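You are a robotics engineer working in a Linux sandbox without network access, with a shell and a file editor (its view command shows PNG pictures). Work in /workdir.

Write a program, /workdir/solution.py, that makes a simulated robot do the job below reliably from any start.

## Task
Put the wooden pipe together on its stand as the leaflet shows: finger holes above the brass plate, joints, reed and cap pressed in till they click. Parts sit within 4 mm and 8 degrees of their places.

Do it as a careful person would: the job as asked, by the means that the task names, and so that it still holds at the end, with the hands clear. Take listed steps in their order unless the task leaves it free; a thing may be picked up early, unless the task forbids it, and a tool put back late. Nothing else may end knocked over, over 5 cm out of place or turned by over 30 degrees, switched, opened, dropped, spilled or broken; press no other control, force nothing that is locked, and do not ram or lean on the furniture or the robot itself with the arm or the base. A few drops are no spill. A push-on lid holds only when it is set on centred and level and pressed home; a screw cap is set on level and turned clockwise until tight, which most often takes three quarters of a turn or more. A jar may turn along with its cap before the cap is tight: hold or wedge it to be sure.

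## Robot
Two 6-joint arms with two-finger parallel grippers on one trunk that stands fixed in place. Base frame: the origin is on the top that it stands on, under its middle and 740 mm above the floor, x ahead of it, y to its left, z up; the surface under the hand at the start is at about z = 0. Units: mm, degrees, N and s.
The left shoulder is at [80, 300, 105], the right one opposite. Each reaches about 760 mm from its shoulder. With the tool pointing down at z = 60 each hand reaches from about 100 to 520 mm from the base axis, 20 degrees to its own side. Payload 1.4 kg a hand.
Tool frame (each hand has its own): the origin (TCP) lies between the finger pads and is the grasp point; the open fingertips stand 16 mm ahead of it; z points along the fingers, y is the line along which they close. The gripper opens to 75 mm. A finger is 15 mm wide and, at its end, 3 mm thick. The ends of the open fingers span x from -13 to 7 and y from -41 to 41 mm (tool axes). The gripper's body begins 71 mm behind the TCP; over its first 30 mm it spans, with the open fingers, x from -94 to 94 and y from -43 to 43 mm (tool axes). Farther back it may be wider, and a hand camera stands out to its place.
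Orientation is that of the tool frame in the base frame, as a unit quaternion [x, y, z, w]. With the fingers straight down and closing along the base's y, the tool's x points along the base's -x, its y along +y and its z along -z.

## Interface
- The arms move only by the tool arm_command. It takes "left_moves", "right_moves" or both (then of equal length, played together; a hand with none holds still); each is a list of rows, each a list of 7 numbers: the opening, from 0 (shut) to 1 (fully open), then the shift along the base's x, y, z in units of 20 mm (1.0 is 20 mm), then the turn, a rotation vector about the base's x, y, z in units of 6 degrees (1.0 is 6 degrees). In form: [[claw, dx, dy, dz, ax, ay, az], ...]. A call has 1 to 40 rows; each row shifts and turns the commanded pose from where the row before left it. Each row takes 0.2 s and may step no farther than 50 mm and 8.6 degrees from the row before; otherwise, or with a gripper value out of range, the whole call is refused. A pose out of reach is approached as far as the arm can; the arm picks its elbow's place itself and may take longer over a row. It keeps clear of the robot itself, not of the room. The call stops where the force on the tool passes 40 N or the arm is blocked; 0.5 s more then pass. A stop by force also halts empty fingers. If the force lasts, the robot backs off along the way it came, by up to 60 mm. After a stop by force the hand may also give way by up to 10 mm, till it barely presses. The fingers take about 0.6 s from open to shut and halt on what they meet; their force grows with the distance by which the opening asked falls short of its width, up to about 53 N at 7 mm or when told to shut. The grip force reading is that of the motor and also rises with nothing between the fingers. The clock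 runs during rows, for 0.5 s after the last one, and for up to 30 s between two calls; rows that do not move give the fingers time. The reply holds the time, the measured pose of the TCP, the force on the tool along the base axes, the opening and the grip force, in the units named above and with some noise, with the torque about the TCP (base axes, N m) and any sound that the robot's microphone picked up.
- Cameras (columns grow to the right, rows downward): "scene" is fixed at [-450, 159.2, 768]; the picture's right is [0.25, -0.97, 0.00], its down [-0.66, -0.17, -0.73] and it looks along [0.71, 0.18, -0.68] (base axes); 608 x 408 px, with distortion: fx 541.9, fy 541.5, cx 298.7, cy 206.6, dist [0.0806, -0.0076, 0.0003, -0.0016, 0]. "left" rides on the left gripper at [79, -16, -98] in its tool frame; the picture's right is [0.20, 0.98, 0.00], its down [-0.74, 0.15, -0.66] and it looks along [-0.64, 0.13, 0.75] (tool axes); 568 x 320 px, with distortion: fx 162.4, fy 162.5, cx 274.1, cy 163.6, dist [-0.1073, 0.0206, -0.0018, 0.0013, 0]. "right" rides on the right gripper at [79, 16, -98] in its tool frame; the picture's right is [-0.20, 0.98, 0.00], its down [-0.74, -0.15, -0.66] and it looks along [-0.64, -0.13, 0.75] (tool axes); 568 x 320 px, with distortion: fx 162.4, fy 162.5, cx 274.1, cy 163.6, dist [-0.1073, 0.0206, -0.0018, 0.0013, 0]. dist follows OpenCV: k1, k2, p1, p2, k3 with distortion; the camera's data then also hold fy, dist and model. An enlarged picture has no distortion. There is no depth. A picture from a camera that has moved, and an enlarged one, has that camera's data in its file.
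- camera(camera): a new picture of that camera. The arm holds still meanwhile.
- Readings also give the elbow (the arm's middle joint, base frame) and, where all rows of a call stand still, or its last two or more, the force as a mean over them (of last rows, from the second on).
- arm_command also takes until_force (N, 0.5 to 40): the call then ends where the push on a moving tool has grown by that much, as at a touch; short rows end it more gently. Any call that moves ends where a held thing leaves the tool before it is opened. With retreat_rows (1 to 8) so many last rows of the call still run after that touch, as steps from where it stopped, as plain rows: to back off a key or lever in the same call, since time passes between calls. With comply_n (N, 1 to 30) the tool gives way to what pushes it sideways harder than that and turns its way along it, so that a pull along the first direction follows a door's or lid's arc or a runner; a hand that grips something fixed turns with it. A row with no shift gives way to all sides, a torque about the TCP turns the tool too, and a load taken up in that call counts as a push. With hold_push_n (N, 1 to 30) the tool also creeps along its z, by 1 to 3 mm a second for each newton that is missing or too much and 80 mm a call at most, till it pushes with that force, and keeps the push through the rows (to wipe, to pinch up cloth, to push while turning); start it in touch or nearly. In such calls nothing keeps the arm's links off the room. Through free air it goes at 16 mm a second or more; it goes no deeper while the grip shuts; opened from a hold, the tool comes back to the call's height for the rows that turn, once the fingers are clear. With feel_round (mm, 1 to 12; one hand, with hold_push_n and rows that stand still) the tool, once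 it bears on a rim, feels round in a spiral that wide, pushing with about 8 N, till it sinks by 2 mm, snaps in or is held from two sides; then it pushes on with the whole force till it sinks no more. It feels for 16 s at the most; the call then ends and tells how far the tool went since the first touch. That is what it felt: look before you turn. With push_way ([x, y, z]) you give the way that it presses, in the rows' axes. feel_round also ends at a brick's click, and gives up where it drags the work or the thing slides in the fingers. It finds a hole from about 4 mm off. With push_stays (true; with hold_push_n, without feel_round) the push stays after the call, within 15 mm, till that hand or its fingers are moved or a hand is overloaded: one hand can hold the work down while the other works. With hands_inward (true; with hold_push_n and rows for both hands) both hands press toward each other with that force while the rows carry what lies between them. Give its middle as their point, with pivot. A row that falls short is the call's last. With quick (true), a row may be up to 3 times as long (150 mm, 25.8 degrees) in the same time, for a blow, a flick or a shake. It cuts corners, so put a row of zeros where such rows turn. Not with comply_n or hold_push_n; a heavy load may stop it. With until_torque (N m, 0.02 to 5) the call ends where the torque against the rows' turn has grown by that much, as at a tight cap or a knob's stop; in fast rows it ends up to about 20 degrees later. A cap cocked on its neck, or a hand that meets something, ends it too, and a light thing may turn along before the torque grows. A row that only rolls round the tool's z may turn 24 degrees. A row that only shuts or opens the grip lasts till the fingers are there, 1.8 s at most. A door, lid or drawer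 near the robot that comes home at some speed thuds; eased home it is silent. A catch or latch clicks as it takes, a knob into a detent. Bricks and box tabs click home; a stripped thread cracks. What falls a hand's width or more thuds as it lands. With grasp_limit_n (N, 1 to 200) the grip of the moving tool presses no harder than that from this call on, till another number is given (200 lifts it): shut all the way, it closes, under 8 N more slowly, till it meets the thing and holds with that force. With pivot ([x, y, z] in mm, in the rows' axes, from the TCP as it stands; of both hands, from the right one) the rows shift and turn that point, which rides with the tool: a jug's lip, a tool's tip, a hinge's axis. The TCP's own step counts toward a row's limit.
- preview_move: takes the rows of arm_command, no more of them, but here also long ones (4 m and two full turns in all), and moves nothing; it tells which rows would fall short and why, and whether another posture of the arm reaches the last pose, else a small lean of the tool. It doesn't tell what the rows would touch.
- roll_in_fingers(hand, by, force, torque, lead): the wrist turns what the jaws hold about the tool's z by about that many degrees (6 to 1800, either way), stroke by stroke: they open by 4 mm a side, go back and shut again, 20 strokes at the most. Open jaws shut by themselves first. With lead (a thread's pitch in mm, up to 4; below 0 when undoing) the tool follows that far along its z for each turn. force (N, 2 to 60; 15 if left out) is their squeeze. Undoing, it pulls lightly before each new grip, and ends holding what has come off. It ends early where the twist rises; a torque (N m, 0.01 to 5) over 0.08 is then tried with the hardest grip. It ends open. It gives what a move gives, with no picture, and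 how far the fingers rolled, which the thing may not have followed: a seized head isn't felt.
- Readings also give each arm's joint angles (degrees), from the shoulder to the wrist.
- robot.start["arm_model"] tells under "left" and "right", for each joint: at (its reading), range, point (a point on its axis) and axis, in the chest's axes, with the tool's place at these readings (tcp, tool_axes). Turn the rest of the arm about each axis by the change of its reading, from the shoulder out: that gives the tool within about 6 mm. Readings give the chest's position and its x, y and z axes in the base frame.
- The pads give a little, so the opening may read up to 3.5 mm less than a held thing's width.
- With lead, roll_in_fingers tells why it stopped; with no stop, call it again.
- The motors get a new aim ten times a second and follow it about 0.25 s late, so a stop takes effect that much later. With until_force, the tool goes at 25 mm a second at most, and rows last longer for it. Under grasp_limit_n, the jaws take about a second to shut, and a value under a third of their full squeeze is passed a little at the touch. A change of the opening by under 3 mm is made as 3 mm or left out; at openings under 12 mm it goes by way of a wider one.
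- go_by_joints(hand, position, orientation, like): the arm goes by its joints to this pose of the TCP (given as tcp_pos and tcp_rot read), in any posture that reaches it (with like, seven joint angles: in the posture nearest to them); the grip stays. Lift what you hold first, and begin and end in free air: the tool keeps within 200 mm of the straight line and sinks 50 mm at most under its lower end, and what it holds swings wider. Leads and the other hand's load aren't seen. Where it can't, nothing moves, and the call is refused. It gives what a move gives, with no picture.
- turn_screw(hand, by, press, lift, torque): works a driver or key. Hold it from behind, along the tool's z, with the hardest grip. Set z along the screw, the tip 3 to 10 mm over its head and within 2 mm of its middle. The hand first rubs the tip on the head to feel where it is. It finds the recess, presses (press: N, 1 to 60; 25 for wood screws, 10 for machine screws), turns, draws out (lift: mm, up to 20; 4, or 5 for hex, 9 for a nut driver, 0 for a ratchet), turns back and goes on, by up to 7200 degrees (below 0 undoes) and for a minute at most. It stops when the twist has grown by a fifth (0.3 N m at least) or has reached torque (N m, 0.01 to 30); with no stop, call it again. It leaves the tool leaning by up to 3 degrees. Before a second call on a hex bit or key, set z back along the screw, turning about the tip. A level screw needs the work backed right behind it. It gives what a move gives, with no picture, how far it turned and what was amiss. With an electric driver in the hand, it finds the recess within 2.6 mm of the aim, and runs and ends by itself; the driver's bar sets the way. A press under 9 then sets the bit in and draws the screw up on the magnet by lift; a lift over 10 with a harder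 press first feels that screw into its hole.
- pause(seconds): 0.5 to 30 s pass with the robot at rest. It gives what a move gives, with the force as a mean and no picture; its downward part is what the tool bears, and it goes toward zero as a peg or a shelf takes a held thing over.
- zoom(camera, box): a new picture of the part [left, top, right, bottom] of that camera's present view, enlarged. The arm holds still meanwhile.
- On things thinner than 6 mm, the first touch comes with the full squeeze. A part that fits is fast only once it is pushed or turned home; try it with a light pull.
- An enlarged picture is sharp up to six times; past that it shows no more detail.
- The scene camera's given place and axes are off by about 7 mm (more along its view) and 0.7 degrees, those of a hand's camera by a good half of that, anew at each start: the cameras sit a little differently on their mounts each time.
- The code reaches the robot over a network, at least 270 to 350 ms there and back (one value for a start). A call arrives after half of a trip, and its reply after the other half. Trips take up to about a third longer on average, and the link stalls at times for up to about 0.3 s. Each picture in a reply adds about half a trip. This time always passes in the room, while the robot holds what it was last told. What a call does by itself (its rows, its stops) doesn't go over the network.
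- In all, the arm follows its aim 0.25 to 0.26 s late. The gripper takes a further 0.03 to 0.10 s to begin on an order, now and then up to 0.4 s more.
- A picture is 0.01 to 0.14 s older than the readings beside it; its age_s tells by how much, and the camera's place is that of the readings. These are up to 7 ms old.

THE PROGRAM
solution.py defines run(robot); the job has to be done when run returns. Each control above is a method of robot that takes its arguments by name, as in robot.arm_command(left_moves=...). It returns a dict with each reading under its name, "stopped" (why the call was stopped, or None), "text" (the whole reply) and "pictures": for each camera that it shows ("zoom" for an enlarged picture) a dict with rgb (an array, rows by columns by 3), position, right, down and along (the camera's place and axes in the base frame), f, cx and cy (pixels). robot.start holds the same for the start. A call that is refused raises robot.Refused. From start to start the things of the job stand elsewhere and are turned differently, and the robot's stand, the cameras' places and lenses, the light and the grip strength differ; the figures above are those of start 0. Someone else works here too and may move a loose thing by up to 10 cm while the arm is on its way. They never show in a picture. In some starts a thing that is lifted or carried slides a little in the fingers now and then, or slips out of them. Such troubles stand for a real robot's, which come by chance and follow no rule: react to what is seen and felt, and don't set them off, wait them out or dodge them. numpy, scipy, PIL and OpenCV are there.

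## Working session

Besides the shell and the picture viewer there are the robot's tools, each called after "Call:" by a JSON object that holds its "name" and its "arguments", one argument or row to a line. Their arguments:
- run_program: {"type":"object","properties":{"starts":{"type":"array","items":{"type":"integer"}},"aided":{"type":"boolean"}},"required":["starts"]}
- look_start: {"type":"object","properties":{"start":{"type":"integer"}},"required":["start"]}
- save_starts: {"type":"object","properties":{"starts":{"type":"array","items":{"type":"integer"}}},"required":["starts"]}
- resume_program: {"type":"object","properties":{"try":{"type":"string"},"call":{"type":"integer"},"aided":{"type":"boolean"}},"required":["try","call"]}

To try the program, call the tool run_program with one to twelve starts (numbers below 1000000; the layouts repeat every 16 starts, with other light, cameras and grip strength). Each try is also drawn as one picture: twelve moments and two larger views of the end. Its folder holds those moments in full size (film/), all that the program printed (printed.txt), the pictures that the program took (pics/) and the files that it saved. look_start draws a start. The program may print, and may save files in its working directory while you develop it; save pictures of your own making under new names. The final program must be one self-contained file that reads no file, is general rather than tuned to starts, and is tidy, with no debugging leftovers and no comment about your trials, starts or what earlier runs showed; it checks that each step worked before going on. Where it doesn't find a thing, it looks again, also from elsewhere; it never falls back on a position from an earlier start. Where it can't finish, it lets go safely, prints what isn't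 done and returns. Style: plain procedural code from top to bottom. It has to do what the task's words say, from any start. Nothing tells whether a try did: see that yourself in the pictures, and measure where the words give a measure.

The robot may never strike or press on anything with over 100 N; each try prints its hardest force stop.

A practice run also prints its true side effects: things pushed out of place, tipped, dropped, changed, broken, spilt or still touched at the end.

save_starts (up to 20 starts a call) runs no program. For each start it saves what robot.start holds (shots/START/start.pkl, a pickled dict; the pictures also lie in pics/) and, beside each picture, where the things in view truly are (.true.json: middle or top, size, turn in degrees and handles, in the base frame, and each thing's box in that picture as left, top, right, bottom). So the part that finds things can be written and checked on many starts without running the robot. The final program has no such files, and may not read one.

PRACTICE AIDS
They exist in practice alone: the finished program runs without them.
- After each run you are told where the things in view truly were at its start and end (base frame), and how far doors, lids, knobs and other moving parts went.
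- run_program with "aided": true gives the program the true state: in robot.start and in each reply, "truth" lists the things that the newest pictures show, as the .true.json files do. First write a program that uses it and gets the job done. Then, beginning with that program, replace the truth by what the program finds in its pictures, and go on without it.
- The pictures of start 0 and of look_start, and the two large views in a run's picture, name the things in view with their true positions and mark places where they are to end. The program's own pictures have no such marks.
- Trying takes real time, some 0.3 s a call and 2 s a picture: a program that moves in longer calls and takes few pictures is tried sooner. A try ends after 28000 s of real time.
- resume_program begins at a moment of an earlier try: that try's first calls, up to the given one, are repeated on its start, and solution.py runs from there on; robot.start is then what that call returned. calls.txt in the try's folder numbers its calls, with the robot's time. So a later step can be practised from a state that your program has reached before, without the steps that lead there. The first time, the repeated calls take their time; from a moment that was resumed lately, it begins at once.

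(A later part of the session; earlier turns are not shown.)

```bash
cd /workdir && cat src/m_fit.py
```

```text
# ---------------------------------------------------------------- fitting the parts

SIDE_ON = np.array([-105, -75, 75, 105])  # turns of the pipe at which the fingers get at the reed's flat sides


def height_of(w, name):
    return place_of(w, name)[2, 3] - place_of(w, STEPS[name].on)[2, 3]


def tool_for(w, name, height, yaw, aside=(0, 0)):
    return shift(*aside, 0) @ place_for(w, name, height, yaw) @ inverse(spot_of(w, name).pose)


def line_up(w, name, yaw, height):
    """Brings the held part exactly over its place."""
    on = STEPS[name].on
    for _ in range(5):
        rim = place_for(w, name, SHAPES[on].height)
        if not holding(w) or not check(w, [name, on], carry(rim, sleeve(22, -16, 26 + height - SHAPES[on].height))):
            return False
        tool = tool_for(w, name, height, yaw)
        miss = np.linalg.norm(gap(tool, true_tool(w, w.joints))[:2])
        dbg('miss', gap(tool, true_tool(w, w.joints)))  #DEV
        if not go_exactly(w, tool, 4):
            return False
        if miss < 1.5:
            break
    return miss < 4


def bear_down(w, most, depth):
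    """Pushes straight down, harder and harder, till a click, a force or a depth. The soft joints get aims to suit."""
    start, trim, clicked = true_tool(w, w.joints), solve_joints(w.aimed, w.base) - w.joints, set(w.clicked)
    goal, rest, effort = w.joints, np.clip(w.force[Z], -2, 2), torques(w, w.joints)
    for force in np.arange(2.5, 1.15 * most, 2.5):
        aimed = goal + trim + force * effort * (GIVE + FLEX)
        done = leeway(aimed) > -2 and strain(w, as_read(w, aimed)) < 0.96 and command(w, [aimed], 4)
        load = w.force[Z] - rest
        bent = w.joints - load * effort * FLEX
        sunk = start[2, 3] - true_tool(w, bent)[2, 3]
        goal = joints_for(w, shift(0, 0, -sunk) @ start)
        trim += (goal - bent) * [0.2, 0.2, 0.2, 0.6, 0.6, 0.6]
        dbg('bear', force, gap(true_tool(w, bent), start), 'F', w.force, 'w', w.opening, done, 'strain', strain(w, w.aimed))  #DEV
        if not done or w.clicked > clicked or sunk > depth or load > most + 2:
            break
    command(w, np.linspace(solve_joints(w.aimed, w.base), goal, 5)[1:], 4)
    dbg('eased', gap(true_tool(w, w.joints), start), 'F', w.force)  #DEV


def lower(w, tool):
    """Lets the hand straight down to a pose, or till the part meets something."""
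    left, lead = true_tool(w, w.joints)[2, 3] - tool[2, 3], 0.8 * lag(w)
    while left > 0.5:
        lead[2] = np.clip(0.6 * lag(w)[2], -2.5, 2.5)
        done = command(w, [joints_for(w, shift(0, 0, max(left - 3.5, 0)) @ tool)], 2, lead)
        before, left = left, true_tool(w, w.joints)[2, 3] - tool[2, 3]
        dbg('lower', gap(true_tool(w, w.joints), tool), 'F', w.force)  #DEV
        if not done or before - left < 1 or w.force[2] > 8:
            break


def ease_down(w, name, yaw, top, bottom):
    """Lowers the held part from over the height top to bottom. Where it catches, it is tried a little aside."""
    for aside in np.r_[[[0, 0]] * 2, ring(1.2, 0, 4)[:, :2], ring(2.2, 0, 6)[:, :2]]:
        if not line_up(w, name, yaw, top + 6):
            return False
        go_exactly(w, tool_for(w, name, top + 1.5, yaw, aside), 3, 0.35)
        lower(w, tool_for(w, name, bottom, yaw, aside))
        if holding(w) and height_of(w, name) > bottom + 1.5:
            bear_down(w, 3, height_of(w, name) - bottom)
        dbg('inserted', name, height_of(w, name), aside)  #DEV
        if height_of(w, name) < top - 4:
            return True
        straight(w, tool_for(w, name, top + 6, yaw), 4)
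    return False


def insert(w, name, yaw):
    """Sets the held part into or onto its place, as far as it goes lightly. The cap has to pass the reed first."""
    rule = STEPS[name]
    rim = SHAPES[rule.on].height
    if name == "cap":
        note(w, rule.on, place_of(w, rule.on), ON_PIPE)  # this high up, only the view from here is exact enough
        if not ease_down(w, name, yaw, rule.entry, rim + 6):
            return False
    return ease_down(w, name, yaw, rim, rule.seat)


def press_home(w, name):
    """Presses the held part in till it clicks."""
    if holding(w) and name not in w.clicked:
        bear_down(w, 32, height_of(w, name) - STEPS[name].seat + 4)


def leave_on_pipe(w, name):
    """Lets go of a part on the pipe. It can't be lower than its seat, however far the fingers slid."""
    height = max(STEPS[name].seat, height_of(w, name))
    note(w, name, place_for(w, name, height, yaw_of(place_of(w, name))), ON_PIPE)
    back_off(w, name)


def set_down(w, name, T):
    """Puts the held part down gently at T, on the table or in the rack."""
    if travel(w, joints_for(w, shift(0, 0, 40) @ T @ inverse(spot_of(w, name).pose))) and in_hand(w, name):
        tool = T @ inverse(spot_of(w, name).pose)
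        go_exactly(w, shift(0, 0, 22 if in_rack(T) else 6) @ tool, 5)
        lower(w, shift(0, 0, -1) @ tool)
        note(w, name, T, FALLEN)
        back_off(w, name)


def let_go(w, name):
    """Lets the held part down where it is, till it rests on something, and opens the fingers."""
    lower(w, shift(0, 0, -corners_of(w, name)[:, 2].min()) @ true_tool(w, w.joints))
    note(w, name, place_of(w, name), ON_PIPE)
    back_off(w, name)


def bring(w, name, plan):
    """Carries a part that was just taken to the pipe, or else to where it is easier to take."""
    origin, above = place_of(w, name), STEPS[name].entry + 20
    if origin[2, 2] < 0.7:
        w.faced.discard(name)  # a lying part may have rolled
    straight(w, shift(0, 0, 40) @ true_tool(w, w.joints), 6)
    if in_hand(w, name):
        if plan.relay is not None:
            set_down(w, name, plan.relay)
        elif (travel(w, joints_for(w, tool_for(w, name, above, plan.yaw))) and in_hand(w, name)
              and insert(w, name, plan.yaw)):
            grip = inverse(spot_of(w, name).pose)
            ready = name in w.faced and steady(plan.grip) and abs(facing_error(w, name, plan.yaw)) < 3
            if name == "cap" or (name == "reed" and ready and 13.5 < tip_height(grip) < 20):
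                press_home(w, name)
            leave_on_pipe(w, name)
    if in_hand(w, name):
        if on_pipe(w, name, 50):
            straight(w, shift(0, 0, max(0, above - height_of(w, name))) @ true_tool(w, w.joints), 4)
        for T in [origin, *free_places(w, name, origin)[:20]]:
            if spot_of(w, name).held and holding(w):
                set_down(w, name, T)
    if in_hand(w, name):
        let_go(w, name)
    if spot_of(w, name).held:
        print("The", name, "slipped out of the fingers.")
        forget(w, name)
        set_fingers(w, HOLDS[name].width + SPARE)


def shove(w, name):
    """Pushes a part that the fingers can't get round to where it has more room."""
    plan = plan_shove(w, name)
    if plan:
        tool, push = plan
        set_fingers(w, 0)
        if travel(w, joints_for(w, shift(0, 0, 40) @ tool)) and check(w, [name]):
            if go_exactly(w, tool, 5):
                straight(w, shift(*push) @ tool, 3, until_force=12)
                dbg('shoved', push, gap(true_tool(w, w.joints), shift(*push) @ tool), w.force)  #DEV
                note(w, name, shift(*push) @ place_of(w, name), FALLEN)
                forget(w, name)
                w.handled.add(name)
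            straight(w, shift(0, 0, 40) @ true_tool(w, w.joints), 6)
        set_fingers(w, HOLDS[name].width + SPARE)


def move_stand(w, distance):
    """Sets the stand about that much farther from the arm."""
    T, turns = place_of(w, "stand"), np.arange(-50, 51, 10)
    places = shift(*(distance * turn(Z, bearing(T[:3, 3] - w.base[:3, 3]) + turns)[:, :3, 0]).T) @ T
    gaps = room_for(w, "stand", places)
    place = places[np.argmax(np.minimum(gaps, 25) + 60 * np.cos(np.radians(turns)) - 1000 * (gaps < 6))]
    grips = grasps("stand", AZIMUTHS).reshape(-1, 4, 4)
    merit = ease(w, "stand", T, grips, 15) + ease(w, "stand", place, grips, 15) + 2 * strength(w, T @ grips)
    dbg('room', gaps, merit.max(), place)  #DEV
    if gaps.max() >= 6 and np.isfinite(merit.max()) and take(w, "stand", grips[merit.argmax()]):
        held = inverse(spot_of(w, "stand").pose)
        if straight(w, shift(0, 0, 12) @ T @ held, 3):
            go_exactly(w, shift(0, 0, 12) @ place @ held, 4)
        now = place_of(w, "stand")
        now[2, 3] = 0
        lower(w, now @ held)
        note(w, "stand", shift(*now[:3, 3]) @ turn(Z, yaw_of(now)), ON_TABLE)
        back_off(w, "stand")


def make_room(w):
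    """Makes sure where the stand is, and that the arm has room to get over the pipe; false if it is not found."""
    for _ in range(3):
        if not locate(w, "stand"):
            return False
        distance = np.linalg.norm((place_of(w, "stand") - w.base)[:2, 3])
        if distance > 235 or "stand" in w.handled:
            break
        move_stand(w, max(42, 220 - distance))
    return True


def measure_facing(w, names):
    """Looks at upright joints from round about to see which way they face; gives those whose holes showed."""
    target = np.mean([middle_of(w, name) for name in names], axis=0)
    near, yaws = bearing(w.base[:3, 3] - target), {name: [] for name in names}
    for view, side in enumerate((0, 100, -100, 50)):
        unsure = [name for name, found in yaws.items()
                  if (np.abs(wrap(np.diff(found))) > 2.5).all() and (found or view < 2 or name not in w.faced)]
        if not unsure:
            break
        azimuth = yaw_of(place_of(w, unsure[-1])) - 90 + side / 5 if unsure[-1] in w.faced else near + side
        if go_look(w, target, 140 + 30 * len(names), from_side(target, azimuth, 20)):
            for name in unsure:
                for camera in (w.hand, "scene"):
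                    pic = picture(w, corners_of(w, name, 8), camera)
                    if recheck(w, pic, name) and find_holes(w, pic, name):
                        yaws[name].append(yaw_of(place_of(w, name)))
    seen = [name for name in names if yaws[name]]
    for name in seen:
        spin_estimate(w, name, np.median(wrap(np.array(yaws[name]) - yaws[name][-1])))
    dbg('yaws', *[np.array(found) for found in yaws.values()], 'stand', yaw_of(place_of(w, "stand")))  #DEV
    return seen


def stroke(w, name, angle):
    """Turns an upright part where it stands, by the angle or by as much of it as the arm can."""
    T = place_of(w, name)
    grips = grasps(name, AZIMUTHS)
    each, merit, merits = ease(w, name, T, grips, 0, any_side=True), ease(w, name, T, grips, 0), []
    for count in range(1, int(abs(angle) // 10) + 2):
        merit = np.minimum(merit, np.roll(each, -count * int(np.sign(angle)), 0))
        merits.append(merit + min(10 * count, abs(angle)) / 40 + 1.5 * (10 * count > abs(angle) - 1))
    count, i, k = np.unravel_index(np.argmax(merits), np.shape(merits))
    angle = np.clip(angle, -10 * (count + 1), 10 * (count + 1))
    dbg('stroke', angle, np.max(merits), 'az', AZIMUTHS[i], 'tilt', np.degrees(np.arccos(-grips[0, k, 2, 2])))  #DEV
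    if not np.isfinite(np.max(merits)) or not take(w, name, grips[i, k]):
        return False
    axis, start = shift(*middle_of(w, name)), true_tool(w, w.joints)
    lift = shift(0, 0, 5 * (name == "slim joint" and on_pipe(w, name)))  # so that it does not take the pipe along
    tools = lift @ axis @ turn(Z, np.linspace(0, angle, int(abs(angle) / 3.5) + 3)) @ inverse(axis) @ start
    while len(tools) > 1 and not in_reach(w, joints_for(w, tools)):
        w.refused.append(joints_for(w, tools[-1]))
        tools = tools[:len(tools) * 2 // 3]
    if command(w, joints_for(w, tools), lead=0.5 * lag(w)):
        home_in(w, tools[-1])
        if lift[2, 3]:
            lower(w, inverse(lift) @ tools[-1])
    dbg('turned', gap(true_tool(w, w.joints), tools[-1]), 'F', w.force)  #DEV
    for other in RACKED:
        if name == "thick joint" and on_pipe(w, other):
            spin_estimate(w, other, gap(true_tool(w, w.joints), start)[5])
    note(w, name, place_of(w, name), ON_PIPE)
    back_off(w, name)
    return True


def holes_aside(w):
    """The angle from the direction of the arm to that of the thick joint's finger holes."""
    T = place_of(w, "thick joint")
    return wrap(yaw_of(T) - 90 - bearing(w.base[:3, 3] - T[:3, 3]))


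def turn_aside(w, angles):
    """Turns the pipe on its peg, if need be, till its finger holes face away from the arm by one of these angles."""
    for _ in range(3):
        excess = min(wrap(angles - holes_aside(w)), key=abs)
        if abs(excess) < 10:
            break
        stroke(w, "thick joint", excess)
        measure_facing(w, ["thick joint"])


def face(w, name):
    """Turns a joint on the pipe till its finger holes are over the plate, or the reed till its flat side is."""
    for tolerance in (2 if name in HOLES else 4) + np.r_[np.zeros(7), 1, 2, 3]:
        if name == "thick joint":
            measure_facing(w, [name])
        elif name == "slim joint":  # each of the two may turn along with the other, so both have to show
            seen = measure_facing(w, ["thick joint", name])
            if "thick joint" not in seen:
                stroke(w, "thick joint", -np.copysign(100, holes_aside(w)))
                continue
            if name not in seen and abs(facing_error(w, name, yaw_of(place_of(w, name)))) < 30:
                w.faced.discard(name)
        error = facing_error(w, name, yaw_of(place_of(w, name))) if name in w.faced else 100
        dbg('facing error', error)  #DEV
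        if name == "reed":
            turn_aside(w, SIDE_ON + error / 2)
        if abs(error) < tolerance:
            return True
        stroke(w, name, error)
        if name == "reed":
            inspect(w, name, 20)
    return False


def take_in_place(w, name):
    """Takes a part on the pipe so that the hand can press it down."""
    T, grips = place_of(w, name), grasps(name, AZIMUTHS).reshape(-1, 4, 4)
    merit = ease(w, name, T, grips, 0) + strength(w, T @ grips)
    dbg('in place', merit.max(), 'tilt', np.degrees(np.arccos(-grips[merit.argmax(), 2, 2])))  #DEV
    return np.isfinite(merit.max()) and take(w, name, grips[merit.argmax()])


def on_pipe(w, name, play=None):
    """Whether a part is thought to be upright on the pipe, no more than play above its seat."""
    if name not in STEPS or name not in w.things or STEPS[name].on not in w.things:
        return False
    T, play = place_of(w, name), play or (25 if STEPS[name].clicks else 3)
    miss = gap(T, place_for(w, name, STEPS[name].seat))
    return np.linalg.norm(miss[:2]) < 13 and -4 < miss[2] < play and T[2, 2] > 0.95


def locate(w, name):
    """Makes sure where a loose thing is, and searches for it if it has gone."""
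    if name in w.things and inspect(w, name):
        return True
    if name in w.things:
        forget(w, name)
    centre = w.lost[name][:3, 3] if name in w.lost else np.mean(w.table, axis=0)
    if name in w.handled and name in STEPS:
        seat = place_for(w, name, STEPS[name].seat + 4 * STEPS[name].clicks)
        if np.linalg.norm(centre[:2] - seat[:2, 3]) < 30:  # it may have dropped into its place
            note(w, name, seat, ON_PIPE)
            if inspect(w, name, 20) and on_pipe(w, name):
                return True
            forget(w, name)
    if name in RACKED:
        locate(w, "rack")
    for width in (120, 120, 240, 360, 480):
        search(w, SHAPES, centre, width, 14)
        if name not in w.things:
            w.handled.add(name)
        elif inspect(w, name):
            return True
        else:
            forget(w, name)
    return False


def in_rack(T):
    return T[2, 2] > 0.9 and 4 < T[2, 3] < 16


def fetch(w, name):
    """Finds a part and brings it to the pipe. In the rack it is first turned, so that it arrives facing right."""
    misses = 0
    for _ in range(14):
        if not locate(w, name) or on_pipe(w, name):
            return
        racked = name in RACKED and in_rack(place_of(w, name))
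        if racked and name in HOLES:
            measure_facing(w, [name])
        if racked and name not in w.faced and stroke(w, name, 120):
            continue
        plan = plan_carry(w, name)
        if plan and racked and plan.relay is None and name in w.faced:
            error = facing_error(w, name, plan.yaw)
            if abs(error) > 1 and stroke(w, name, error):
                continue
        if not racked and (not plan or misses == 3):
            shove(w, name)
            misses = 0
        elif plan and take(w, name, plan.grip):
            bring(w, name, plan)
        else:
            misses += 1
        if on_pipe(w, name) or (name == "bell" and not make_room(w)):
            return


def fit_part(w, name):
    """One step of the leaflet, tried till it is seen to be done."""
    w.part, clicks = name, STEPS[name].clicks
    if name in RACKED:  # the slim joint's holes will have to show
        turn_aside(w, SIDE_ON if name == "reed" else np.arange(-110, 111, 10))
    for _ in range(7):
        if not on_pipe(w, name):
            fetch(w, name)
            if not on_pipe(w, name):
                return False
        if not inspect(w, name, 20):
            if name not in w.clicked:
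                forget(w, name)
            continue
        dbg('on pipe', name, gap(place_of(w, name), place_for(w, name, STEPS[name].seat))[:3], 'tilt', np.degrees(np.arccos(min(place_of(w, name)[2, 2], 1))))  #DEV
        if on_pipe(w, name, 6 if clicks else 3) and (name in w.clicked or not clicks):
            return not clicks or face(w, "thick joint")
        w.clicked.discard(name)
        if clicks and on_pipe(w, name) and (name == "cap" or face(w, name)) and take_in_place(w, name):
            press_home(w, name)
            leave_on_pipe(w, name)
    return False


def lean_of(w):
    return (middle_of(w, "cap") - middle_of(w, "stand")) * [1, 1, 0]


def straighten(w):
    """The joints have some play: moves the top of the pipe till it is seen to stand over the peg."""
    inspect(w, "stand")
    beyond = np.zeros(3)  # the pipe springs back part of the way
    for tolerance in (2, 2.2, 2.4, 2.6, 2.8, 3, 3.4, 3.8):
        seen = inspect(w, "cap", 20)
        dbg('lean', lean_of(w), 'beyond', beyond)  #DEV
        if seen and np.linalg.norm(lean_of(w)) < tolerance:
            return True
        if seen and take_in_place(w, "cap"):
            beyond = np.clip(0.7 * beyond + 0.6 * lean_of(w), -5, 5)
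            go_exactly(w, shift(*-lean_of(w) - beyond) @ true_tool(w, w.joints), 2, 0.4)
            dbg('straightened', lean_of(w), w.force)  #DEV
            go_exactly(w, shift(*-lean_of(w)) @ true_tool(w, w.joints), 2, 0.4)
            note(w, "cap", place_of(w, "cap"), ON_PIPE)
            back_off(w, "cap")
    return False
```

```bash
cd /workdir && grep -n "" runs/030_start78/trace.txt | awk -F: '1' | grep -n -E "^[0-9]+:\[?(19[0-9]|2[0-4][0-9])\b" | head -5; sed -n 1,5p runs/030_start78/trace.txt | cut -c1-200; grep -n -E "plan|miss|FAIL|reach" runs/030_start78/trace.txt | sed -n 1,60p | cut -c1-220
```

```text
   0    0.0 DROPS [slim joint]
   1    0.0 seek leaflet 1.97 0.79 0.59 0.85 1.00 T[473.9 -16.4   0.0]
   1    0.0 seek rack 1.50 0.75 0.49 0.36 0.61 T[ 266.2 -485.2    0.0]
   1    0.0 seek stand 1.36 0.62 0.37 0.53 1.00 T[ 277.1 -123.7    0.0]
   1    0.0 seek bell 0.84 0.35 0.20 0.42 1.00 T[ 360.6 -268.0    0.0]
101:  60  120.2     recheck reed hand FAIL 0.74 0.76 103
141:  81  152.5       recheck stand hand FAIL 0.09 0.52 266
144:  84  155.6       recheck stand hand FAIL 0.09 0.39 291
178:  99  176.2     plan bell -3.51 pick -1.78 put -1.73 spin 75 az 305 tilt 7.50 roll 0 h [42 -2  5  0] feasible 91 301
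182: 104  182.1       recheck bell scene FAIL 0.73 0.73 370
187: 114  194.8       recheck bell scene FAIL 0.69 0.69 325
190: 118  200.0       recheck bell scene FAIL 0.62 0.61 272
195: 120  200.0           recheck bell scene FAIL 0.60 0.61 274
197: 120  200.0           miss [ -0.9  -1.0 -12.3  -0.3  -0.4   0.5]
239: 158  252.5     plan wide ferrule -0.93 pick -0.54 put -0.39 spin 95 az 295 tilt 15.00 roll 0 h [ 8.0  1.0 11.5  2.5] feasible 198 310
251: 177  274.6       recheck wide ferrule scene FAIL 0.04 0.25 164
256: 179  274.6           recheck wide ferrule scene FAIL 0.05 0.25 164
257: 179  274.6           recheck bell scene FAIL 0.51 0.51 379
258: 179  274.6           miss [  1.2   1.7 -12.0   0.0  -0.3  -0.1]
261: 184  281.2           recheck wide ferrule scene FAIL 0.02 0.23 159
262: 184  281.2           recheck bell scene FAIL 0.53 0.53 349
263: 184  281.2           miss [ 0.2  0.2  0.2  0.1 -0.1  0.2]
297: 208  314.4     plan thick joint -2.58 pick -1.04 put -1.54 spin -0.00 az 315 tilt 82.50 roll 0 h [82 -2  5  0] feasible 33 779
309: 227  339.7       recheck thick joint scene FAIL 0.24 0.27 213
313: 228  339.7           recheck bell hand FAIL 0 0 None
314: 229  339.7           recheck thick joint scene FAIL 0.27 0.32 120
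315: 229  339.7           recheck bell scene FAIL 0.52 0.48 352
319: 231  339.7       recheck thick joint scene FAIL 0.22 0.29 213
338: 247  366.0     plan thick joint -2.59 pick -1.06 put -1.54 spin 0.00 az 315 tilt 82.50 roll 0 h [82 -2  5  0] feasible 33 777
350: 264  388.3       recheck thick joint scene FAIL 0.24 0.32 195
354: 265  388.3           recheck bell hand FAIL 0 0 None
355: 266  388.3           recheck thick joint scene FAIL 0.28 0.37 110
356: 266  388.3           recheck bell scene FAIL 0.53 0.49 353
360: 268  388.3       recheck thick joint scene FAIL 0.22 0.32 194
380: 289  421.1     plan thick joint -2.60 pick -1.07 put -1.53 spin 0.01 az 315 tilt 82.50 roll 0 h [82 -2  5  0] feasible 32 777
392: 305  442.1       recheck thick joint scene FAIL 0.27 0.32 196
396: 306  442.1           recheck bell hand FAIL 0 0 None
397: 307  442.1           recheck thick joint scene FAIL 0.23 0.34 105
398: 307  442.1           recheck bell scene FAIL 0.53 0.53 350
402: 309  442.1       recheck thick joint scene FAIL 0.25 0.30 198
422: 326  470.2     plan thick joint -2.66 pick -1.13 put -1.53 spin 0.01 az 315 tilt 82.50 roll 0 h [82 -2  5  0] feasible 28 777
426: 331  475.4       recheck thick joint scene FAIL 0.78 0.83 178
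434: 342  491.8       recheck thick joint scene FAIL 0.35 0.31 197
438: 343  491.8           recheck bell hand FAIL 0 0 17
439: 344  491.8           recheck thick joint scene FAIL 0.30 0.32 116
440: 344  491.8           recheck bell scene FAIL 0.54 0.54 347
444: 346  491.8       recheck thick joint scene FAIL 0.30 0.33 194
464: 367  526.0     plan thick joint -2.65 pick -1.12 put -1.53 spin 0.01 az 315 tilt 82.50 roll 0 h [82 -2  5  0] feasible 30 775
476: 383  547.2       recheck thick joint scene FAIL 0.25 0.30 209
480: 384  547.2           recheck bell hand FAIL 0 0 None
481: 385  547.2           recheck thick joint scene FAIL 0.30 0.32 124
482: 385  547.2           recheck bell scene FAIL 0.53 0.51 344
486: 387  547.2       recheck thick joint scene FAIL 0.25 0.32 210
506: 405  576.8     plan thick joint -2.67 pick -1.15 put -1.52 spin 0.01 az 315 tilt 82.50 roll 0 h [82 -2  5  0] feasible 28 774
510: 410  581.5       recheck thick joint scene FAIL 0.78 0.78 177
518: 424  600.9       recheck thick joint scene FAIL 0.29 0.28 194
522: 425  600.9           recheck bell hand FAIL 0 0 None
523: 426  600.9           recheck thick joint scene FAIL 0.25 0.40 122
524: 426  600.9           recheck bell scene FAIL 0.55 0.55 345
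528: 428  600.9       recheck thick joint scene FAIL 0.32 0.33 199
532: 433  611.9         recheck thick joint scene FAIL 0.79 0.87 190
548: 448  633.4     plan thick joint -2.66 pick -1.14 put -1.52 spin 0.02 az 315 tilt 82.50 roll 0 h [82 -2  5  0] feasible 31 774
560: 464  654.7       recheck thick joint scene FAIL 0.24 0.29 201
564: 465  654.7           recheck bell hand FAIL 0 0 None
565: 466  654.7           recheck thick joint scene FAIL 0.25 0.37 130
```

```bash
cd /workdir && cat src/i_moves.py src/l_grasp.py
```

```text
# ---------------------------------------------------------------- moving

MOST_LEAD = np.array([9, 9, 9, 2.5, 2.5, 2.5])  # how far the aim may lie off to make up for friction


def tool_read(reply, hand):
    return pose(Rotation.from_quat(reply[hand + "_tcp_rot"]).as_matrix(), reply[hand + "_tcp_pos"])


def take_reading(w, reply):
    w.read = tool_read(reply, w.hand)
    w.joints = solve_joints(w.read, w.base)
    w.opening, w.force = reply[w.hand + "_width"], np.array(reply[w.hand + "_ft_force"])
    w.slipped |= "left the tool" in reply["text"]
    if any(sound in reply["text"].partition("heard")[2] for sound in ("snap", "click")):
        w.clicked.add(w.part)
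    for line in reply["text"].split("\n"):  #DEV
        if line and not line.startswith(("left", "right", "chest", "t:", "stops so")): dbg('TEXT', line[:200])  #DEV


def as_read(w, joints):
    return frames(joints, w.base)[..., -1, :, :]


def lag(w):
    return np.clip(gap(w.aimed, w.read), -MOST_LEAD, MOST_LEAD)


def strain(w, aimed):
    """How far an aim lies from the tool. Past 1 the robot drops it between two calls."""
    return (np.linalg.norm(gap(aimed, w.read).reshape(2, 3), axis=1) / [100, 25]).max()


def rows_for(w, aims, stride):
    """Rows that lead the commanded pose through these poses."""
    rows = []
    for before, after in zip([w.aimed, *aims], aims):
        step = gap(after, before)
        count = int(max(np.linalg.norm(step[:3]) / stride, np.linalg.norm(step[3:]) / 8)) + 1
        rows += [[w.claw, *(step[:3] / 20 / count).tolist(), *(step[3:] / 6 / count).tolist()]] * count
    return rows


def command(w, postures, stride=45, lead=np.zeros(6), **options):
    """Moves through joint postures; false if the arm was stopped or fell short."""
    if not np.isfinite(postures).all():
        return False
    aims = moved(as_read(w, np.array(postures)), lead)
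    rows, w.aimed = rows_for(w, aims, stride), aims[-1]
    for first in range(0, len(rows), 40):
        reply = w.robot.arm_command(**{w.hand + "_moves": rows[first:first + 40]}, **options)
        take_reading(w, reply)
        if reply["stopped"] or "out of reach" in reply["text"]:
            break
    else:
        if strain(w, w.aimed) < 0.98:
            return True
    w.aimed = w.read
    return False


def in_reach(w, postures):
    """Whether the robot, which keeps clear of itself, would follow these postures."""
    rows = rows_for(w, as_read(w, np.array(postures)), 45)
    return "fall short" not in w.robot.preview_move(**{w.hand + "_moves": rows[:40]})["text"]


def set_fingers(w, opening, **options):
    w.claw = float(np.clip(opening / 75, 0, 1))
    command(w, [w.joints] * 2, lead=gap(w.aimed, as_read(w, w.joints)), **options)
    w.slipped = False


def travel(w, goal):
    """Goes to a posture by a clear way; false if there is none or the arm does not get there."""
    if leeway(goal) < 0:
        return False
    for margin in w.margin * np.array([1, 0.7, 0.4]):
        path = route(w, goal, margin)
        if path is None:
            continue
        postures = []
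        for a, b in zip(path, path[1:]):
            tools = as_read(w, np.linspace(a, b, 9))
            steps = gap(tools[1:], tools[:-1]).reshape(8, 2, 3)
            count = int(np.linalg.norm(steps, axis=2).max(0) @ [8 / 40, 8 / 14] * (w.margin / margin) ** 0.5) + 2
            share = np.linspace(0, 1, count + 1)[1:, None]
            postures += list(a + (b - a) * (share + share * share * (3 - 2 * share)) / 2)
        if in_reach(w, postures):
            done = command(w, postures)
            if wrist_radius(np.array(path)).min() < 80:  # the hand creeps on after passing near the arm's axis
                take_reading(w, w.robot.pause(seconds=2))
            if done and strain(w, w.aimed) < 0.3:
                return True
            break
    if strain(w, w.aimed) >= 0.3:
        w.aimed = w.read
    if not w.slipped:
        w.refused.append(goal)
    return False


def straight(w, tool, stride=8, **options):
    """Moves the tool straight to a true pose."""
    start = true_tool(w, w.joints)
    step = gap(tool, start)
    count = int(max(np.linalg.norm(step[:3]) / stride, np.linalg.norm(step[3:]) / 4)) + 1
    postures = joints_for(w, moved(start, np.linspace(0, 1, count + 1)[1:, None] * step))
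    return leeway(postures).min() > -1 and command(w, postures, lead=0.8 * lag(w), **options)


def home_in(w, tool, tolerance=0.7, tries=4):
    """Takes out what friction leaves between the tool and its goal."""
    goal = joints_for(w, tool)
    wish = as_read(w, goal)
    for _ in range(tries):
        if np.linalg.norm(gap(wish, w.read)[:3]) < tolerance:
            break
        command(w, [goal], lead=np.clip(gap(w.aimed, wish) + 0.7 * gap(wish, w.read), -MOST_LEAD, MOST_LEAD))


def go_exactly(w, tool, stride=8, tolerance=0.7):
    """Goes straight and exactly to a tool pose; false if it does not get there."""
    done = straight(w, tool, stride)
    if done:
        home_in(w, tool, tolerance)
    return done and np.linalg.norm(gap(tool, true_tool(w, w.joints))[:3]) < 5


def torques(w, joints):
    """N m at each joint for a newton that the tool pushes down."""
    chain = frames(joints, w.base)
    return -np.degrees(joint_twists(chain, chain[..., -1, :3, 3])[..., Z, :]) / 1000
# ---------------------------------------------------------------- grasping

AZIMUTHS = np.arange(5, 360, 10)
BACK, SPARE = 45, 16  # the fingers come from so far back, so much wider than the part


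def tip_height(grips):
    tips = placed(grips, FINGER[FINGER[:, 2] > -12])
    return (tips[..., 2] - tips[..., 3]).min(-1)


def grasps(name, spins):
    """Tool poses in a part's frame: a row for each direction round it, a column for each style."""
    tilt, way, roll = grid(np.arange(0, 151, 7.5), np.arange(len(HOLDS[name].ways)), [0, 180])
    height, x, z, lowest = HOLDS[name].ways[way].T
    styles = shift(0, 0, height) @ aim(0, tilt) @ turn(Z, roll) @ shift(-x, 0, -z)
    return turn(Z, np.asarray(spins)[:, None]) @ shift(0, 0, np.clip(lowest - tip_height(styles), 0, 4.5)) @ styles


def steady(grips):
    """Whether the fingers can press the reed in: high enough, and 15 degrees off its flat side, where it can't roll."""
    return (np.abs(np.abs(grips[..., 1, 1]) - np.cos(np.radians(15))) < 0.01) & (tip_height(grips) > 15)


def off_blade(grips):
    """Whether the fingers stay under the reed's blade, so that they can't pinch its edges."""
    blade = carry(inverse(grips), stem(31, 43, 4))[..., None, ::2]
    return (np.linalg.norm(blade - FINGER[:, :3:2], axis=-1) > FINGER[:, 3]).all((-1, -2))


def ease(w, name, T, grips, rise, any_side=False):
    """How well the hand can come, take a part at T and rise, for each grasp; -inf where it can't."""
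    trial = SimpleNamespace(**{**vars(w), "things": dict(w.things), "spots": list(w.spots)})
    note(trial, name, T, ON_PIPE)
    trial.floor = min(0, corners_of(trial, name)[:, 2].min())  # the table is no higher than what lies on it
    tools = T @ grips
    joints = joints_for(w, np.array([tools, tools @ shift(0, 0, -BACK), shift(0, 0, rise) @ tools]))
    play = leeway(joints).min(0)
    reached, out = play > 3, np.full(play.shape, -np.inf)
    if reached.any():
        joints = joints[:, reached]
        gaps = clearance(trial, joints.reshape(-1, 6), HOLDS[name].width + SPARE)
        tips, rest = np.reshape(gaps, (2, 3, -1)).min(1)
        cost = 2 * np.exp(-play[reached] / 10) + np.abs(joints[0, :, 4]) / 150
        cost += np.exp(-tips / 2) + 3 * np.exp(-rest / 6)
        for posture in w.refused:
            cost += 2 * np.exp(-np.linalg.norm(joints - posture, axis=2).min(0) / 25)
        least = np.clip(rest[tips > -0.5].max(initial=-99) - 2, -11, 3)  # less room will do where there is no more
        out[reached] = np.where((tips > -0.5) & (rest > least), -cost, -np.inf)
    if name == "reed" and not any_side:
        out -= np.where(steady(grips), 0, np.where(off_blade(grips), 3, np.inf))
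    return out


def strength(w, tools):
    """Merit of tool poses for pressing down: the joints give little, and their aims stay in range."""
    joints = joints_for(w, tools)
    give = GIVE * torques(w, joints)
    merit = sum(0.4 * (leeway(joints + force * give) > 0) for force in range(16, 41, 4)) - 2.8
    return merit - np.nan_to_num(np.abs(give).sum(-1))


def spins_for(T):
    """From where a part can be taken: all round if it stands, else from above."""
    return AZIMUTHS if abs(T[2, 2]) > 0.7 else bearing(-T[2, :3]) + np.array([0, -10, 10, -20, 20])


def holding(w):
    """Whether the fingers are still as wide as when the part was last seen between them."""
    return not w.slipped and abs(w.opening - w.width) < 4


def in_hand(w, name):
    """Looks where the held part is now, also if it has slid far; false if it is not between the fingers."""
    spot = spot_of(w, name)
    if w.slipped or not spot.held:
        return False
    if holding(w) and check(w, [name]):
        return True
    tool = true_tool(w, w.joints)
    slides = np.multiply.outer(np.arange(0, 31, 5), [-tool[2, :3], spot.pose[:3, 2], -spot.pose[:3, 2]])
    guesses = pose(np.eye(3), slides.reshape(-1, 3)) @ spot.pose
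    guesses = [T for T in guesses if room(SHAPES[name].solids, T, finger_balls(0)).min() < 0]
    pic = picture(w, corners_of(w, name, 30))
    fits = [loose_fit(w, pic, name, T) for T in guesses]
    best = np.argmax([quality(fit) for fit in fits])
    dbg('slid', w.opening, *[quality(fit) for fit in fits])  #DEV
    if quality(fits[best]) > 1:
        note(w, name, guesses[best], IN_HAND, held=True)
        record(w, name, fits[best])
        adjust(w)
        w.width = w.opening
    return holding(w)


def take(w, name, grip):
    """Closes the fingers on a part, after a last look; false if it has moved or is not between them."""
    before = place_of(w, name)
    set_fingers(w, HOLDS[name].width + SPARE)
    if not travel(w, joints_for(w, before @ grip @ shift(0, 0, -BACK))) or not check(w, [name]):
        return False
    tool = place_of(w, name) @ grip
    if np.abs(gap(tool, before @ grip)).max() > 8:
        return False
    if straight(w, tool @ shift(0, 0, -BACK + 12)) and go_exactly(w, tool):
        set_fingers(w, 0, grasp_limit_n=HOLDS[name].squeeze)
        dbg('gripped', w.opening, gap(true_tool(w, w.joints), tool))  #DEV
        if -5 < w.opening - HOLDS[name].width < 3:
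            w.width = w.opening
            held = inverse(true_tool(w, w.joints)) @ place_of(w, name)
            note(w, name, shift(0, -carry(held, [UP * HOLDS[name].height])[0, 1], 0) @ held, IN_HAND, held=True)
            w.handled.add(name)
            return True
    w.refused.append(joints_for(w, tool))
    back_off(w, name)
    return False


def back_off(w, name):
    set_fingers(w, HOLDS[name].width + SPARE)
    straight(w, true_tool(w, w.joints) @ shift(0, 0, -BACK), 6)


def yaw_of(T):
    return bearing(T[..., :3, 0])


def wished_yaw(w, name):
    """The thick joint has to face as the stand does, and what it carries as it does."""
    return yaw_of(place_of(w, "thick joint" if name in RACKED else "stand"))


def facing_error(w, name, yaw):
    """How far a part with that yaw has yet to turn."""
    return wrap(wished_yaw(w, name) - yaw, 180 if name == "reed" else 360)


def place_for(w, name, height, yaw=0):
    """The part upright at a height over the foot of what it goes on."""
    under = place_of(w, STEPS[name].on)
    top = carry(under, [UP * SHAPES[STEPS[name].on].height])[0]
    return shift(*top[:2], under[2, 3] + height) @ turn(Z, yaw)


def room_for(w, name, places):
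    corners = SHAPES[name].corners
    return room_about(w, placed(places, np.c_[corners, np.zeros(len(corners))]), [name]).min(-1)


def free_places(w, name, T):
    """The part resting as at T, at clear places between those where things have stood."""
    form, count = SHAPES[name], 400
    corners = w.table[w.random.integers(len(w.table), size=(count, 3))]
    x, y = (w.random.dirichlet([1, 1, 1], count)[..., None] * corners).sum(1).T
    T = shift(*-carry(T, [form.middle])[0, :2], -carry(T, form.corners)[:, 2].min()) @ T
    places = shift(x, y, 0) @ turn(Z, w.random.uniform(0, 360, count)) @ T
    return places[room_for(w, name, places) > 30]


def plan_carry(w, name):
    """The best grasp, and either the yaw that the part gets on the pipe or a better place to take it from."""
    T, rule = place_of(w, name), STEPS[name]
    spins, upright = spins_for(T), abs(T[2, 2]) > 0.7
    grips = grasps(name, spins)
    taking = ease(w, name, T, grips, 40) - (0 if upright else np.abs(spins - spins[0])[:, None] / 10)
    seated = place_for(w, name, rule.seat, wished_yaw(w, name))
    putting = ease(w, name, seated, grasps(name, AZIMUTHS), rule.entry - rule.seat + 20)
    putting -= 0.4 * np.abs(grips[0, :, 2, 2] + 0.85) + 0.5 * (grips[0, :, 2, 0] > 0.1)
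    if rule.clicks and name not in HOLES:
        putting += strength(w, seated @ grasps(name, AZIMUTHS))
    yaws = wished_yaw(w, name) + AZIMUTHS - spins[:, None]
    merit = taking[:, None] + putting
    if name in w.faced and upright:
        errors = np.abs(facing_error(w, name, yaws))[..., None]
        merit -= np.sqrt(errors) / 20 + 0.6 * (errors > 1) * (name in RACKED)
    i, j, k = np.unravel_index(merit.argmax(), merit.shape)
    dbg('plan', name, merit.max(), 'pick', taking[i, k], 'put', putting[j, k], 'spin', spins[i], 'az', AZIMUTHS[j], 'tilt', np.degrees(np.arccos(-grips[0, k, 2, 2])), 'roll', k % 2 * 180, 'h', HOLDS[name].ways[k // 2 % len(HOLDS[name].ways)], 'feasible', np.isfinite(taking).sum(), np.isfinite(putting).sum())  #DEV
    best, plan = merit.max() + 0.5, None
    if np.isfinite(best):
        plan = SimpleNamespace(grip=grips[i, k], yaw=yaws[i, j], relay=None)
    if best > -4 or (plan and name in RACKED) or not np.isfinite(taking.max()):
        return plan
    usable = np.isfinite(taking)
    for place in free_places(w, name, T)[:8 if upright else 60]:
        onward = (ease(w, name, place, grips if upright else grips[0], 40) + putting.max(0)).max()
        merit = taking[usable] + ease(w, name, place, grips[usable], 40) + onward
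        if merit.max() > best:
            best, plan = merit.max(), SimpleNamespace(grip=grips[usable][merit.argmax()], relay=place)
    dbg('relay', best, plan and plan.relay)  #DEV
    return plan


def plan_shove(w, name):
    """A tool pose from which the shut fingers can push a part to where it has more room, and that push; or None."""
    T, corners, middle = place_of(w, name), corners_of(w, name), middle_of(w, name)
    floor, border = max(0, corners[:, 2].min()), ConvexHull(w.table).equations
    pushes = ring(1, 0, 24)[:, None] * np.arange(0, 141, 10)[:, None]
    places = pose(np.eye(3), pushes) @ T
    passing = np.minimum.accumulate(room_for(w, name, shift(0, 0, 2) @ places), 1)
    outside = ((middle + pushes)[..., :2] @ border[:, :2].T + border[:, 2]).max(-1)
    gain = (np.minimum(room_for(w, name, shift(0, 0, -floor) @ places), 50) - 0.6 * np.maximum(outside, 20)
            - 0.1 * np.linalg.norm(pushes, axis=-1))
    gain = np.where(passing > min(passing[0, 0], 1) - 1.5, gain - gain[0, 0], -np.inf)
    count, draw = 300, w.random.uniform
    for i in np.argsort(-gain.max(1))[:(gain.max(1) > 5).sum()]:
        push = pushes[i, gain[i].argmax()]
        tools = aim(bearing(middle - w.base[:3, 3]) + draw(-180, 180, count), draw(0, 55, count))
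        tools = tools @ turn(Z, draw(-180, 180, count)) @ shift(1, 0, -13.5)
        behind = ((middle - corners) @ unit(push)).max() + draw(6, 25, (count, 1))
        tools[:, :2, 3] += (middle - behind * unit(push))[:, :2]
        tools[:, 2, 3] += floor + 2.5 - tip_height(tools)
        way = np.r_[[40 * UP, 20 * UP], np.linspace(0 * push, push + 20 * unit(push), 6)]
        joints = joints_for(w, pose(np.eye(3), way[:, None]) @ tools)
        tools, joints = (a[..., leeway(joints).min(0) > 3, :] for a in (tools.reshape(-1, 16), joints))
        if len(tools):
            others = SimpleNamespace(**{**vars(w), "things": {key: k for key, k in w.things.items() if key != name}})
            tips, rest = np.min([clearance(w if k < 3 else others, row, 0) for k, row in enumerate(joints)], 0)
            merit = np.where((tips > 0.5) & (rest > 1), np.minimum(rest, 12) - 20 * tools[:, 10], -np.inf)
            if np.isfinite(merit.max()):
                return tools[merit.argmax()].reshape(4, 4), push + 15 * unit(push)
    return None
```

```bash
cd /workdir && sed -n 285,338p runs/030_start78/trace.txt | cut -c1-220; cat src/k_close.py; cat show.py | head -40
```

```text
 202  306.0     locate(thick joint)
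 202  306.0       inspect(thick joint)
 204  310.0           travel([  7.9  -6.0 117.0  36.3  -6.9  21.0]) -> True
 204  310.0         go_look([ 364.4 -267.2   14.8],184.53,fn) -> True
 205  310.0         recheck thick joint hand 1.34 1.34 228 surprise 4.94 [ 0.4  0.4 -0.2  0.0 -0.1  0.2]
 205  310.0         holes thick joint 197 0.07 0.57 3
 207  314.4           travel([  5.8  -8.7 116.2  39.4   6.1 -36.9]) -> True
 207  314.4         go_look([ 364.7 -266.6   14.7],184.53,fn) -> True
 208  314.4         recheck thick joint hand 1.42 1.41 227 surprise 1.54 [ 0.2 -0.1 -0.1 -0.0  0.0 -0.1]
 208  314.4         holes thick joint 357 0.01 0.28 3
 208  314.4        -> True
 208  314.4      -> True
 208  314.4     plan thick joint -2.58 pick -1.04 put -1.54 spin -0.00 az 315 tilt 82.50 roll 0 h [82 -2  5  0] feasible 33 779
 208  314.4     take(thick joint,T[-5.2  0.0 80.7])
 211  320.8       travel([ 8.4 33.3 76.7 76.3  2.4 -3.4]) -> True
 212  320.8       recheck thick joint hand 1.58 1.58 182 surprise 5.64 [-0.3  0.3  0.1 -0.0  0.0  0.1]
 213  320.8       recheck thick joint scene 0.91 0.91 226 surprise 1.06 [ 0.2  0.1 -0.0  0.0 -0.0  0.3]
 220  331.0       gripped 26.40 [ 1.5 -0.3  0.7 -0.0 -0.3 -0.1]
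 220  331.0      -> True
 220  331.0     bring(thick joint,<ns>)
 222  333.2       recheck thick joint hand 1.41 1.41 154 surprise 0.79 [ 0.7  0.2  0.5 -0.1  0.4 -0.5]
 223  333.2       recheck thick joint scene 1.00 1.05 189 surprise 0.90 [ 0.1 -0.0 -0.3  0.0 -0.1  0.1]
 225  339.7       travel([ -6.6 -58.8 155.7   3.4 -53.2  -6.4]) -> True
 226  339.7       recheck thick joint hand 1.42 1.44 153 surprise 0.22 [0.1 0.2 0.0 0.0 0.0 0.0]
 227  339.7       recheck thick joint scene FAIL 0.24 0.27 213
 227  339.7       insert(thick joint,409.05)
 227  339.7         line_up(thick joint,409.05,70.00)
 228  339.7           recheck thick joint hand 1.50 1.52 90 surprise 0.51 [-0.1  0.0  0.0 -0.0  0.1  0.0]
 228  339.7           recheck bell hand FAIL 0 0 None
 229  339.7           recheck thick joint scene FAIL 0.27 0.32 120
 229  339.7           recheck bell scene FAIL 0.52 0.48 352
 229  339.7          -> False
 229  339.7        -> False
 230  339.7       recheck thick joint hand 1.43 1.42 153 surprise 0.10 [ 0.0  0.0 -0.0  0.0 -0.0  0.0]
 231  339.7       recheck thick joint scene FAIL 0.22 0.29 213
 232  344.9       set_down(thick joint,T[ 313.4 -280.8   15.5])
 234  349.7         travel([ 8.5 31.3 80.4 74.1  2.5 -3.8]) -> True
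 235  349.7         recheck thick joint hand 1.37 1.38 153 surprise 0.07 [ 0.0 -0.0  0.0  0.0 -0.0 -0.0]
 236  349.7         recheck thick joint scene 0.99 1.02 192 surprise 1.47 [ 0.0  0.0 -0.0  0.0 -0.1  0.0]
 238  354.8         lower [ 0.6 -0.1  2.9 -0.1  0.1 -0.2] F [ 1.5  0.0 -0.8]
 239  356.1         lower [ 0.7  0.7  0.4 -0.1  0.2 -0.1] F [-1.9 -0.3 -0.2]
 241  360.0     locate(thick joint)
 241  360.0       inspect(thick joint)
 243  362.4           travel([21.5 26.3 84.4 66.3 -0.1  1.3]) -> True
 243  362.4         go_look([ 365.0 -266.7   14.6],184.53,fn) -> True
 244  362.4         recheck thick joint hand 1.45 1.45 191 surprise 0.02 [-0.4  7.4  0.2 -0.0  0.1 -0.3]
 244  362.4         holes thick joint 204 0.05 0.73 3
 246  366.0           travel([-7.6 21.7 91.6 62.4  1.5 -9.1]) -> True
 246  366.0         go_look([ 364.7 -259.7   14.7],184.53,fn) -> True
 247  366.0         recheck thick joint hand 1.40 1.40 217 surprise 1.54 [ 0.2 -0.0 -0.7 -0.0 -0.0 -0.4]
 247  366.0         holes thick joint 340 0.00 0.60 3
 247  366.0        -> True
 247  366.0      -> True
 247  366.0     plan thick joint -2.59 pick -1.06 put -1.54 spin 0.00 az 315 tilt 82.50 roll 0 h [82 -2  5  0] feasible 33 777
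# ---------------------------------------------------------------- looking closely

def quality(fit):
    return fit.score + fit.grain if fit and fit.count > 20 else 0


def loose_fit(w, pic, name, T):
    spot = spot_of(w, name)
    slack = np.minimum(spot.slack, [5, 5, 5, 10, 10, 10])
    return fit_outline(w, pic, name, *expect(w, pic, new_spot(name, T, slack, spot.held)))


def recheck(w, pic, name):
    """Finds a thing again that may have shifted a little; false if it does not show there."""
    spot = spot_of(w, name)
    expected, spread = expect(w, pic, spot)
    near, far = fit_outline(w, pic, name, expected, spread), loose_fit(w, pic, name, spot.pose)
    fit = far if quality(far) > quality(near) + 0.1 else near
    if quality(fit) < 0.8:
        dbg('recheck', name, 'hand' if pic.by_hand else 'scene', 'FAIL', quality(near), quality(far), fit and fit.count)  #DEV
        return False
    miss = fit.offset - gap(expected, fit.about)
    surprise = miss @ np.linalg.solve(spread + np.linalg.inv(fit.information), miss)
    before = place_of(w, name)  #DEV
    if surprise > 20:
        note(w, name, spot.pose, spot.slack, spot.held)
    record(w, name, fit)
    adjust(w)
    dbg('recheck', name, 'hand' if pic.by_hand else 'scene', quality(near), quality(far), fit.count, 'surprise', surprise, gap(place_of(w, name), before))  #DEV
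    return True


def check(w, names, points=None):
    """Looks at things with the hand's camera and, if it can, the scene's; true if each shows in one."""
    seen = set()
    for name in names[:1] if points is not None else names:
        region = corners_of(w, name, 8) if points is None else points
        for camera in (w.hand, "scene"):
            eye = camera_of(w, w.joints, camera != "scene")
            lens = w.lenses[camera]
            at = carry(inverse(eye), region)
            inside = (np.abs(at[:, :2]) < at[:, 2:] * [lens["cx"], lens["cy"]] / lens["f"]).all(1)
            if camera != "scene" or np.mean(inside & in_sight(w, name, region, eye[:3, 3], w.joints, w.opening)) > 0.2:
                pic = picture(w, region, camera)
                seen |= {other for other in ([name] if points is None else names) if recheck(w, pic, other)}
    return seen >= set(names)


def choose_twin(w, name, pics):
    """Settles which way round a nearly symmetric thing is."""
    if name not in TWINS or not pics:
        return
    spot = spot_of(w, name)
    fits = [[loose_fit(w, pic, name, spot.pose @ twin) for pic in pics] for twin in TWINS[name]]
    merits = [sum(quality(fit) + colour_match(pic, name, fit.seen) for fit, pic in zip(row, pics) if fit)
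              for row in fits]
    best = int(np.argmax(merits))
    dbg('twins', name, ' '.join('%.2f' % m for m in merits))  #DEV
    if best:
        note(w, name, spot.pose @ TWINS[name][best], spot.slack, spot.held)
        for fit in fits[best]:
            if quality(fit) > 0.8:
                record(w, name, fit)
        adjust(w)


def spin_estimate(w, name, angle):
    spot, spin = spot_of(w, name), turn(Z, angle)
    spot.pose, spot.guess = spot.pose @ spin, spot.guess @ spin
    for fit in w.sightings:
        if fit.spot == w.things[name]:
            fit.about = fit.about @ spin


def find_holes(w, pic, name):
    """Turns the estimate of a joint to where its finger holes show; false if they don't."""
    fit = fit_outline(w, pic, name, *expect(w, pic, spot_of(w, name)))
    if quality(fit) < 0.8:
        return False
    camera, angles = camera_of(w, pic.joints, pic.by_hand), np.arange(0, 360, 1.0)
    spots = turn(Z, angles[:, None]) @ shift(0, -np.array(HOLES[name])[:, 0], np.array(HOLES[name])[:, 1])
    disc = ring(2.2, 0, 8)[:, [0, 2, 1]]
    points = carry(spots, np.r_[disc, disc / 2, disc / 2 + 7 * UP, disc / 2 - 7 * UP])
    uv = pixels(pic, carry(fit.seen, points.reshape(-1, 3))).reshape(points.shape[:-1] + (2,))
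    light = 2 * np.log(sample(pic.tones, uv)[..., 0] + 1)
    contrast = np.minimum(light[..., 16:24].mean(-1), light[..., 24:].mean(-1)) - light[..., :16].mean(-1)
    centres = spots[..., :3, 3]
    facing = (unit(inverse(fit.seen)[:3, 3] - centres) * -spots[..., :3, 1]).sum(-1)
    shown = in_sight(w, name, carry(camera @ fit.seen, centres.reshape(-1, 3)), camera[:3, 3],
                     pic.joints, pic.opening).reshape(facing.shape)
    shown &= (facing > 0.2) & within(pic, uv).all(-1)
    dark = (contrast * shown).sum(1) / np.maximum(shown.sum(1), 2)
    k = dark.argmax()
    dbg('holes', name, k, dark[k], facing[k].mean(), shown[k].sum())  #DEV
    if dark[k] < 0.6 or facing[k].mean() < 0.35:
        if dark[k] < 0.3 and (shown[0] * facing[0]).mean() > 0.55:
            w.faced.discard(name)
        return False
    around = np.arange(-20, 21)
    angle = k + np.average(around, weights=np.maximum(dark[(k + around) % 360] - 0.6 * dark[k], 0))
    spin_estimate(w, name, angle)
    w.faced.add(name)
    dbg('holes at', wrap(angle), 'yaw', bearing(place_of(w, name)[:3, 0]), 'stand', bearing(place_of(w, "stand")[:3, 0]))  #DEV
    return True


def inspect(w, name, elevation=55):
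    """Looks at a thing from two sides; false if it is not where it was."""
    pics, there, azimuth = [], False, bearing(w.base[:3, 3] - middle_of(w, name))
    distance = 130 + SHAPES[name].size + w.floor
    for side in (-50, 50, 0):
        target = middle_of(w, name)
        if len(pics) < 2 and go_look(w, target, distance, from_side(target, azimuth + side, elevation)):
            pic = picture(w, corners_of(w, name, 12))
            if shown_edges(w, pic, name, expect(w, pic, spot_of(w, name))[0])[2] < 0.2:
                continue
            there = recheck(w, pic, name)
            if there:
                pics.append(pic)
                if name in HOLES and name not in w.faced:
                    find_holes(w, pic, name)
    choose_twin(w, name, pics)
    if name == "reed" and len(pics) == 2:
        w.faced.add(name)
    return there


def forget(w, name):
    """A thing is not where it should be. Till it is found the arm keeps off that place, or the table under the hand."""
    w.lost[name] = shift(0, 0, -middle_of(w, name)[2] * spot_of(w, name).held) @ place_of(w, name)
    w.faced.discard(name)
    del w.things[name]
"python3 show.py RUN i j k ... : overlays of the pictures with these call numbers (a-b: range)"
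from t_util import *
def shots(run):
    it=load('runs/'+run); sn=pickle.load(open(f'runs/{run}/snaps.pkl','rb')); return it,sn
def get(it,sn,i):
    w=sn[i]; return w,read_picture(w,it[i][2]['pictures']['zoom'],it[i][1]['camera']!='scene')
if __name__=='__main__':
    run=sys.argv[1]; it,sn=shots(run); opt=dict(a.split('=') for a in sys.argv[2:] if '=' in a); base=int(open(f'runs/{run}/trace.txt').readline().split()[0]) if 'rel' in opt else 0
    want=[]
    for a in sys.argv[2:]:
        if '=' not in a: lo,hi=(a.split('-')*2)[:2]; want+=[i for i in sorted(sn) if int(lo)<=i+base<=int(hi)]
    ims=[]; k=float(opt.get('k',1))
    for i in want or sorted(sn):
        w,pic=get(it,sn,i); im=draw(w,pic,[] if 'raw' in opt else None,k=max(k,1),c=(0,255,0),balls='balls' in opt); im=cv2.resize(im,None,fx=320*max(k,1)/im.shape[0],fy=320*max(k,1)/im.shape[0],interpolation=cv2.INTER_AREA); im=cv2.copyMakeBorder(im,0,0,0,max(0,int(568*max(k,1))-im.shape[1]),0)
        cv2.putText(im,str(i+base),(5,25),0,.9,(0,0,255),2); ims.append(im)
    mont(ims,'tmp/m.png',int(opt.get('c',3)),min(k,1))
```

```bash
cd /workdir && OMP_NUM_THREADS=1 python3 show.py 030_start78 225-231 c=3 k=1
```

```text
(no output)
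```

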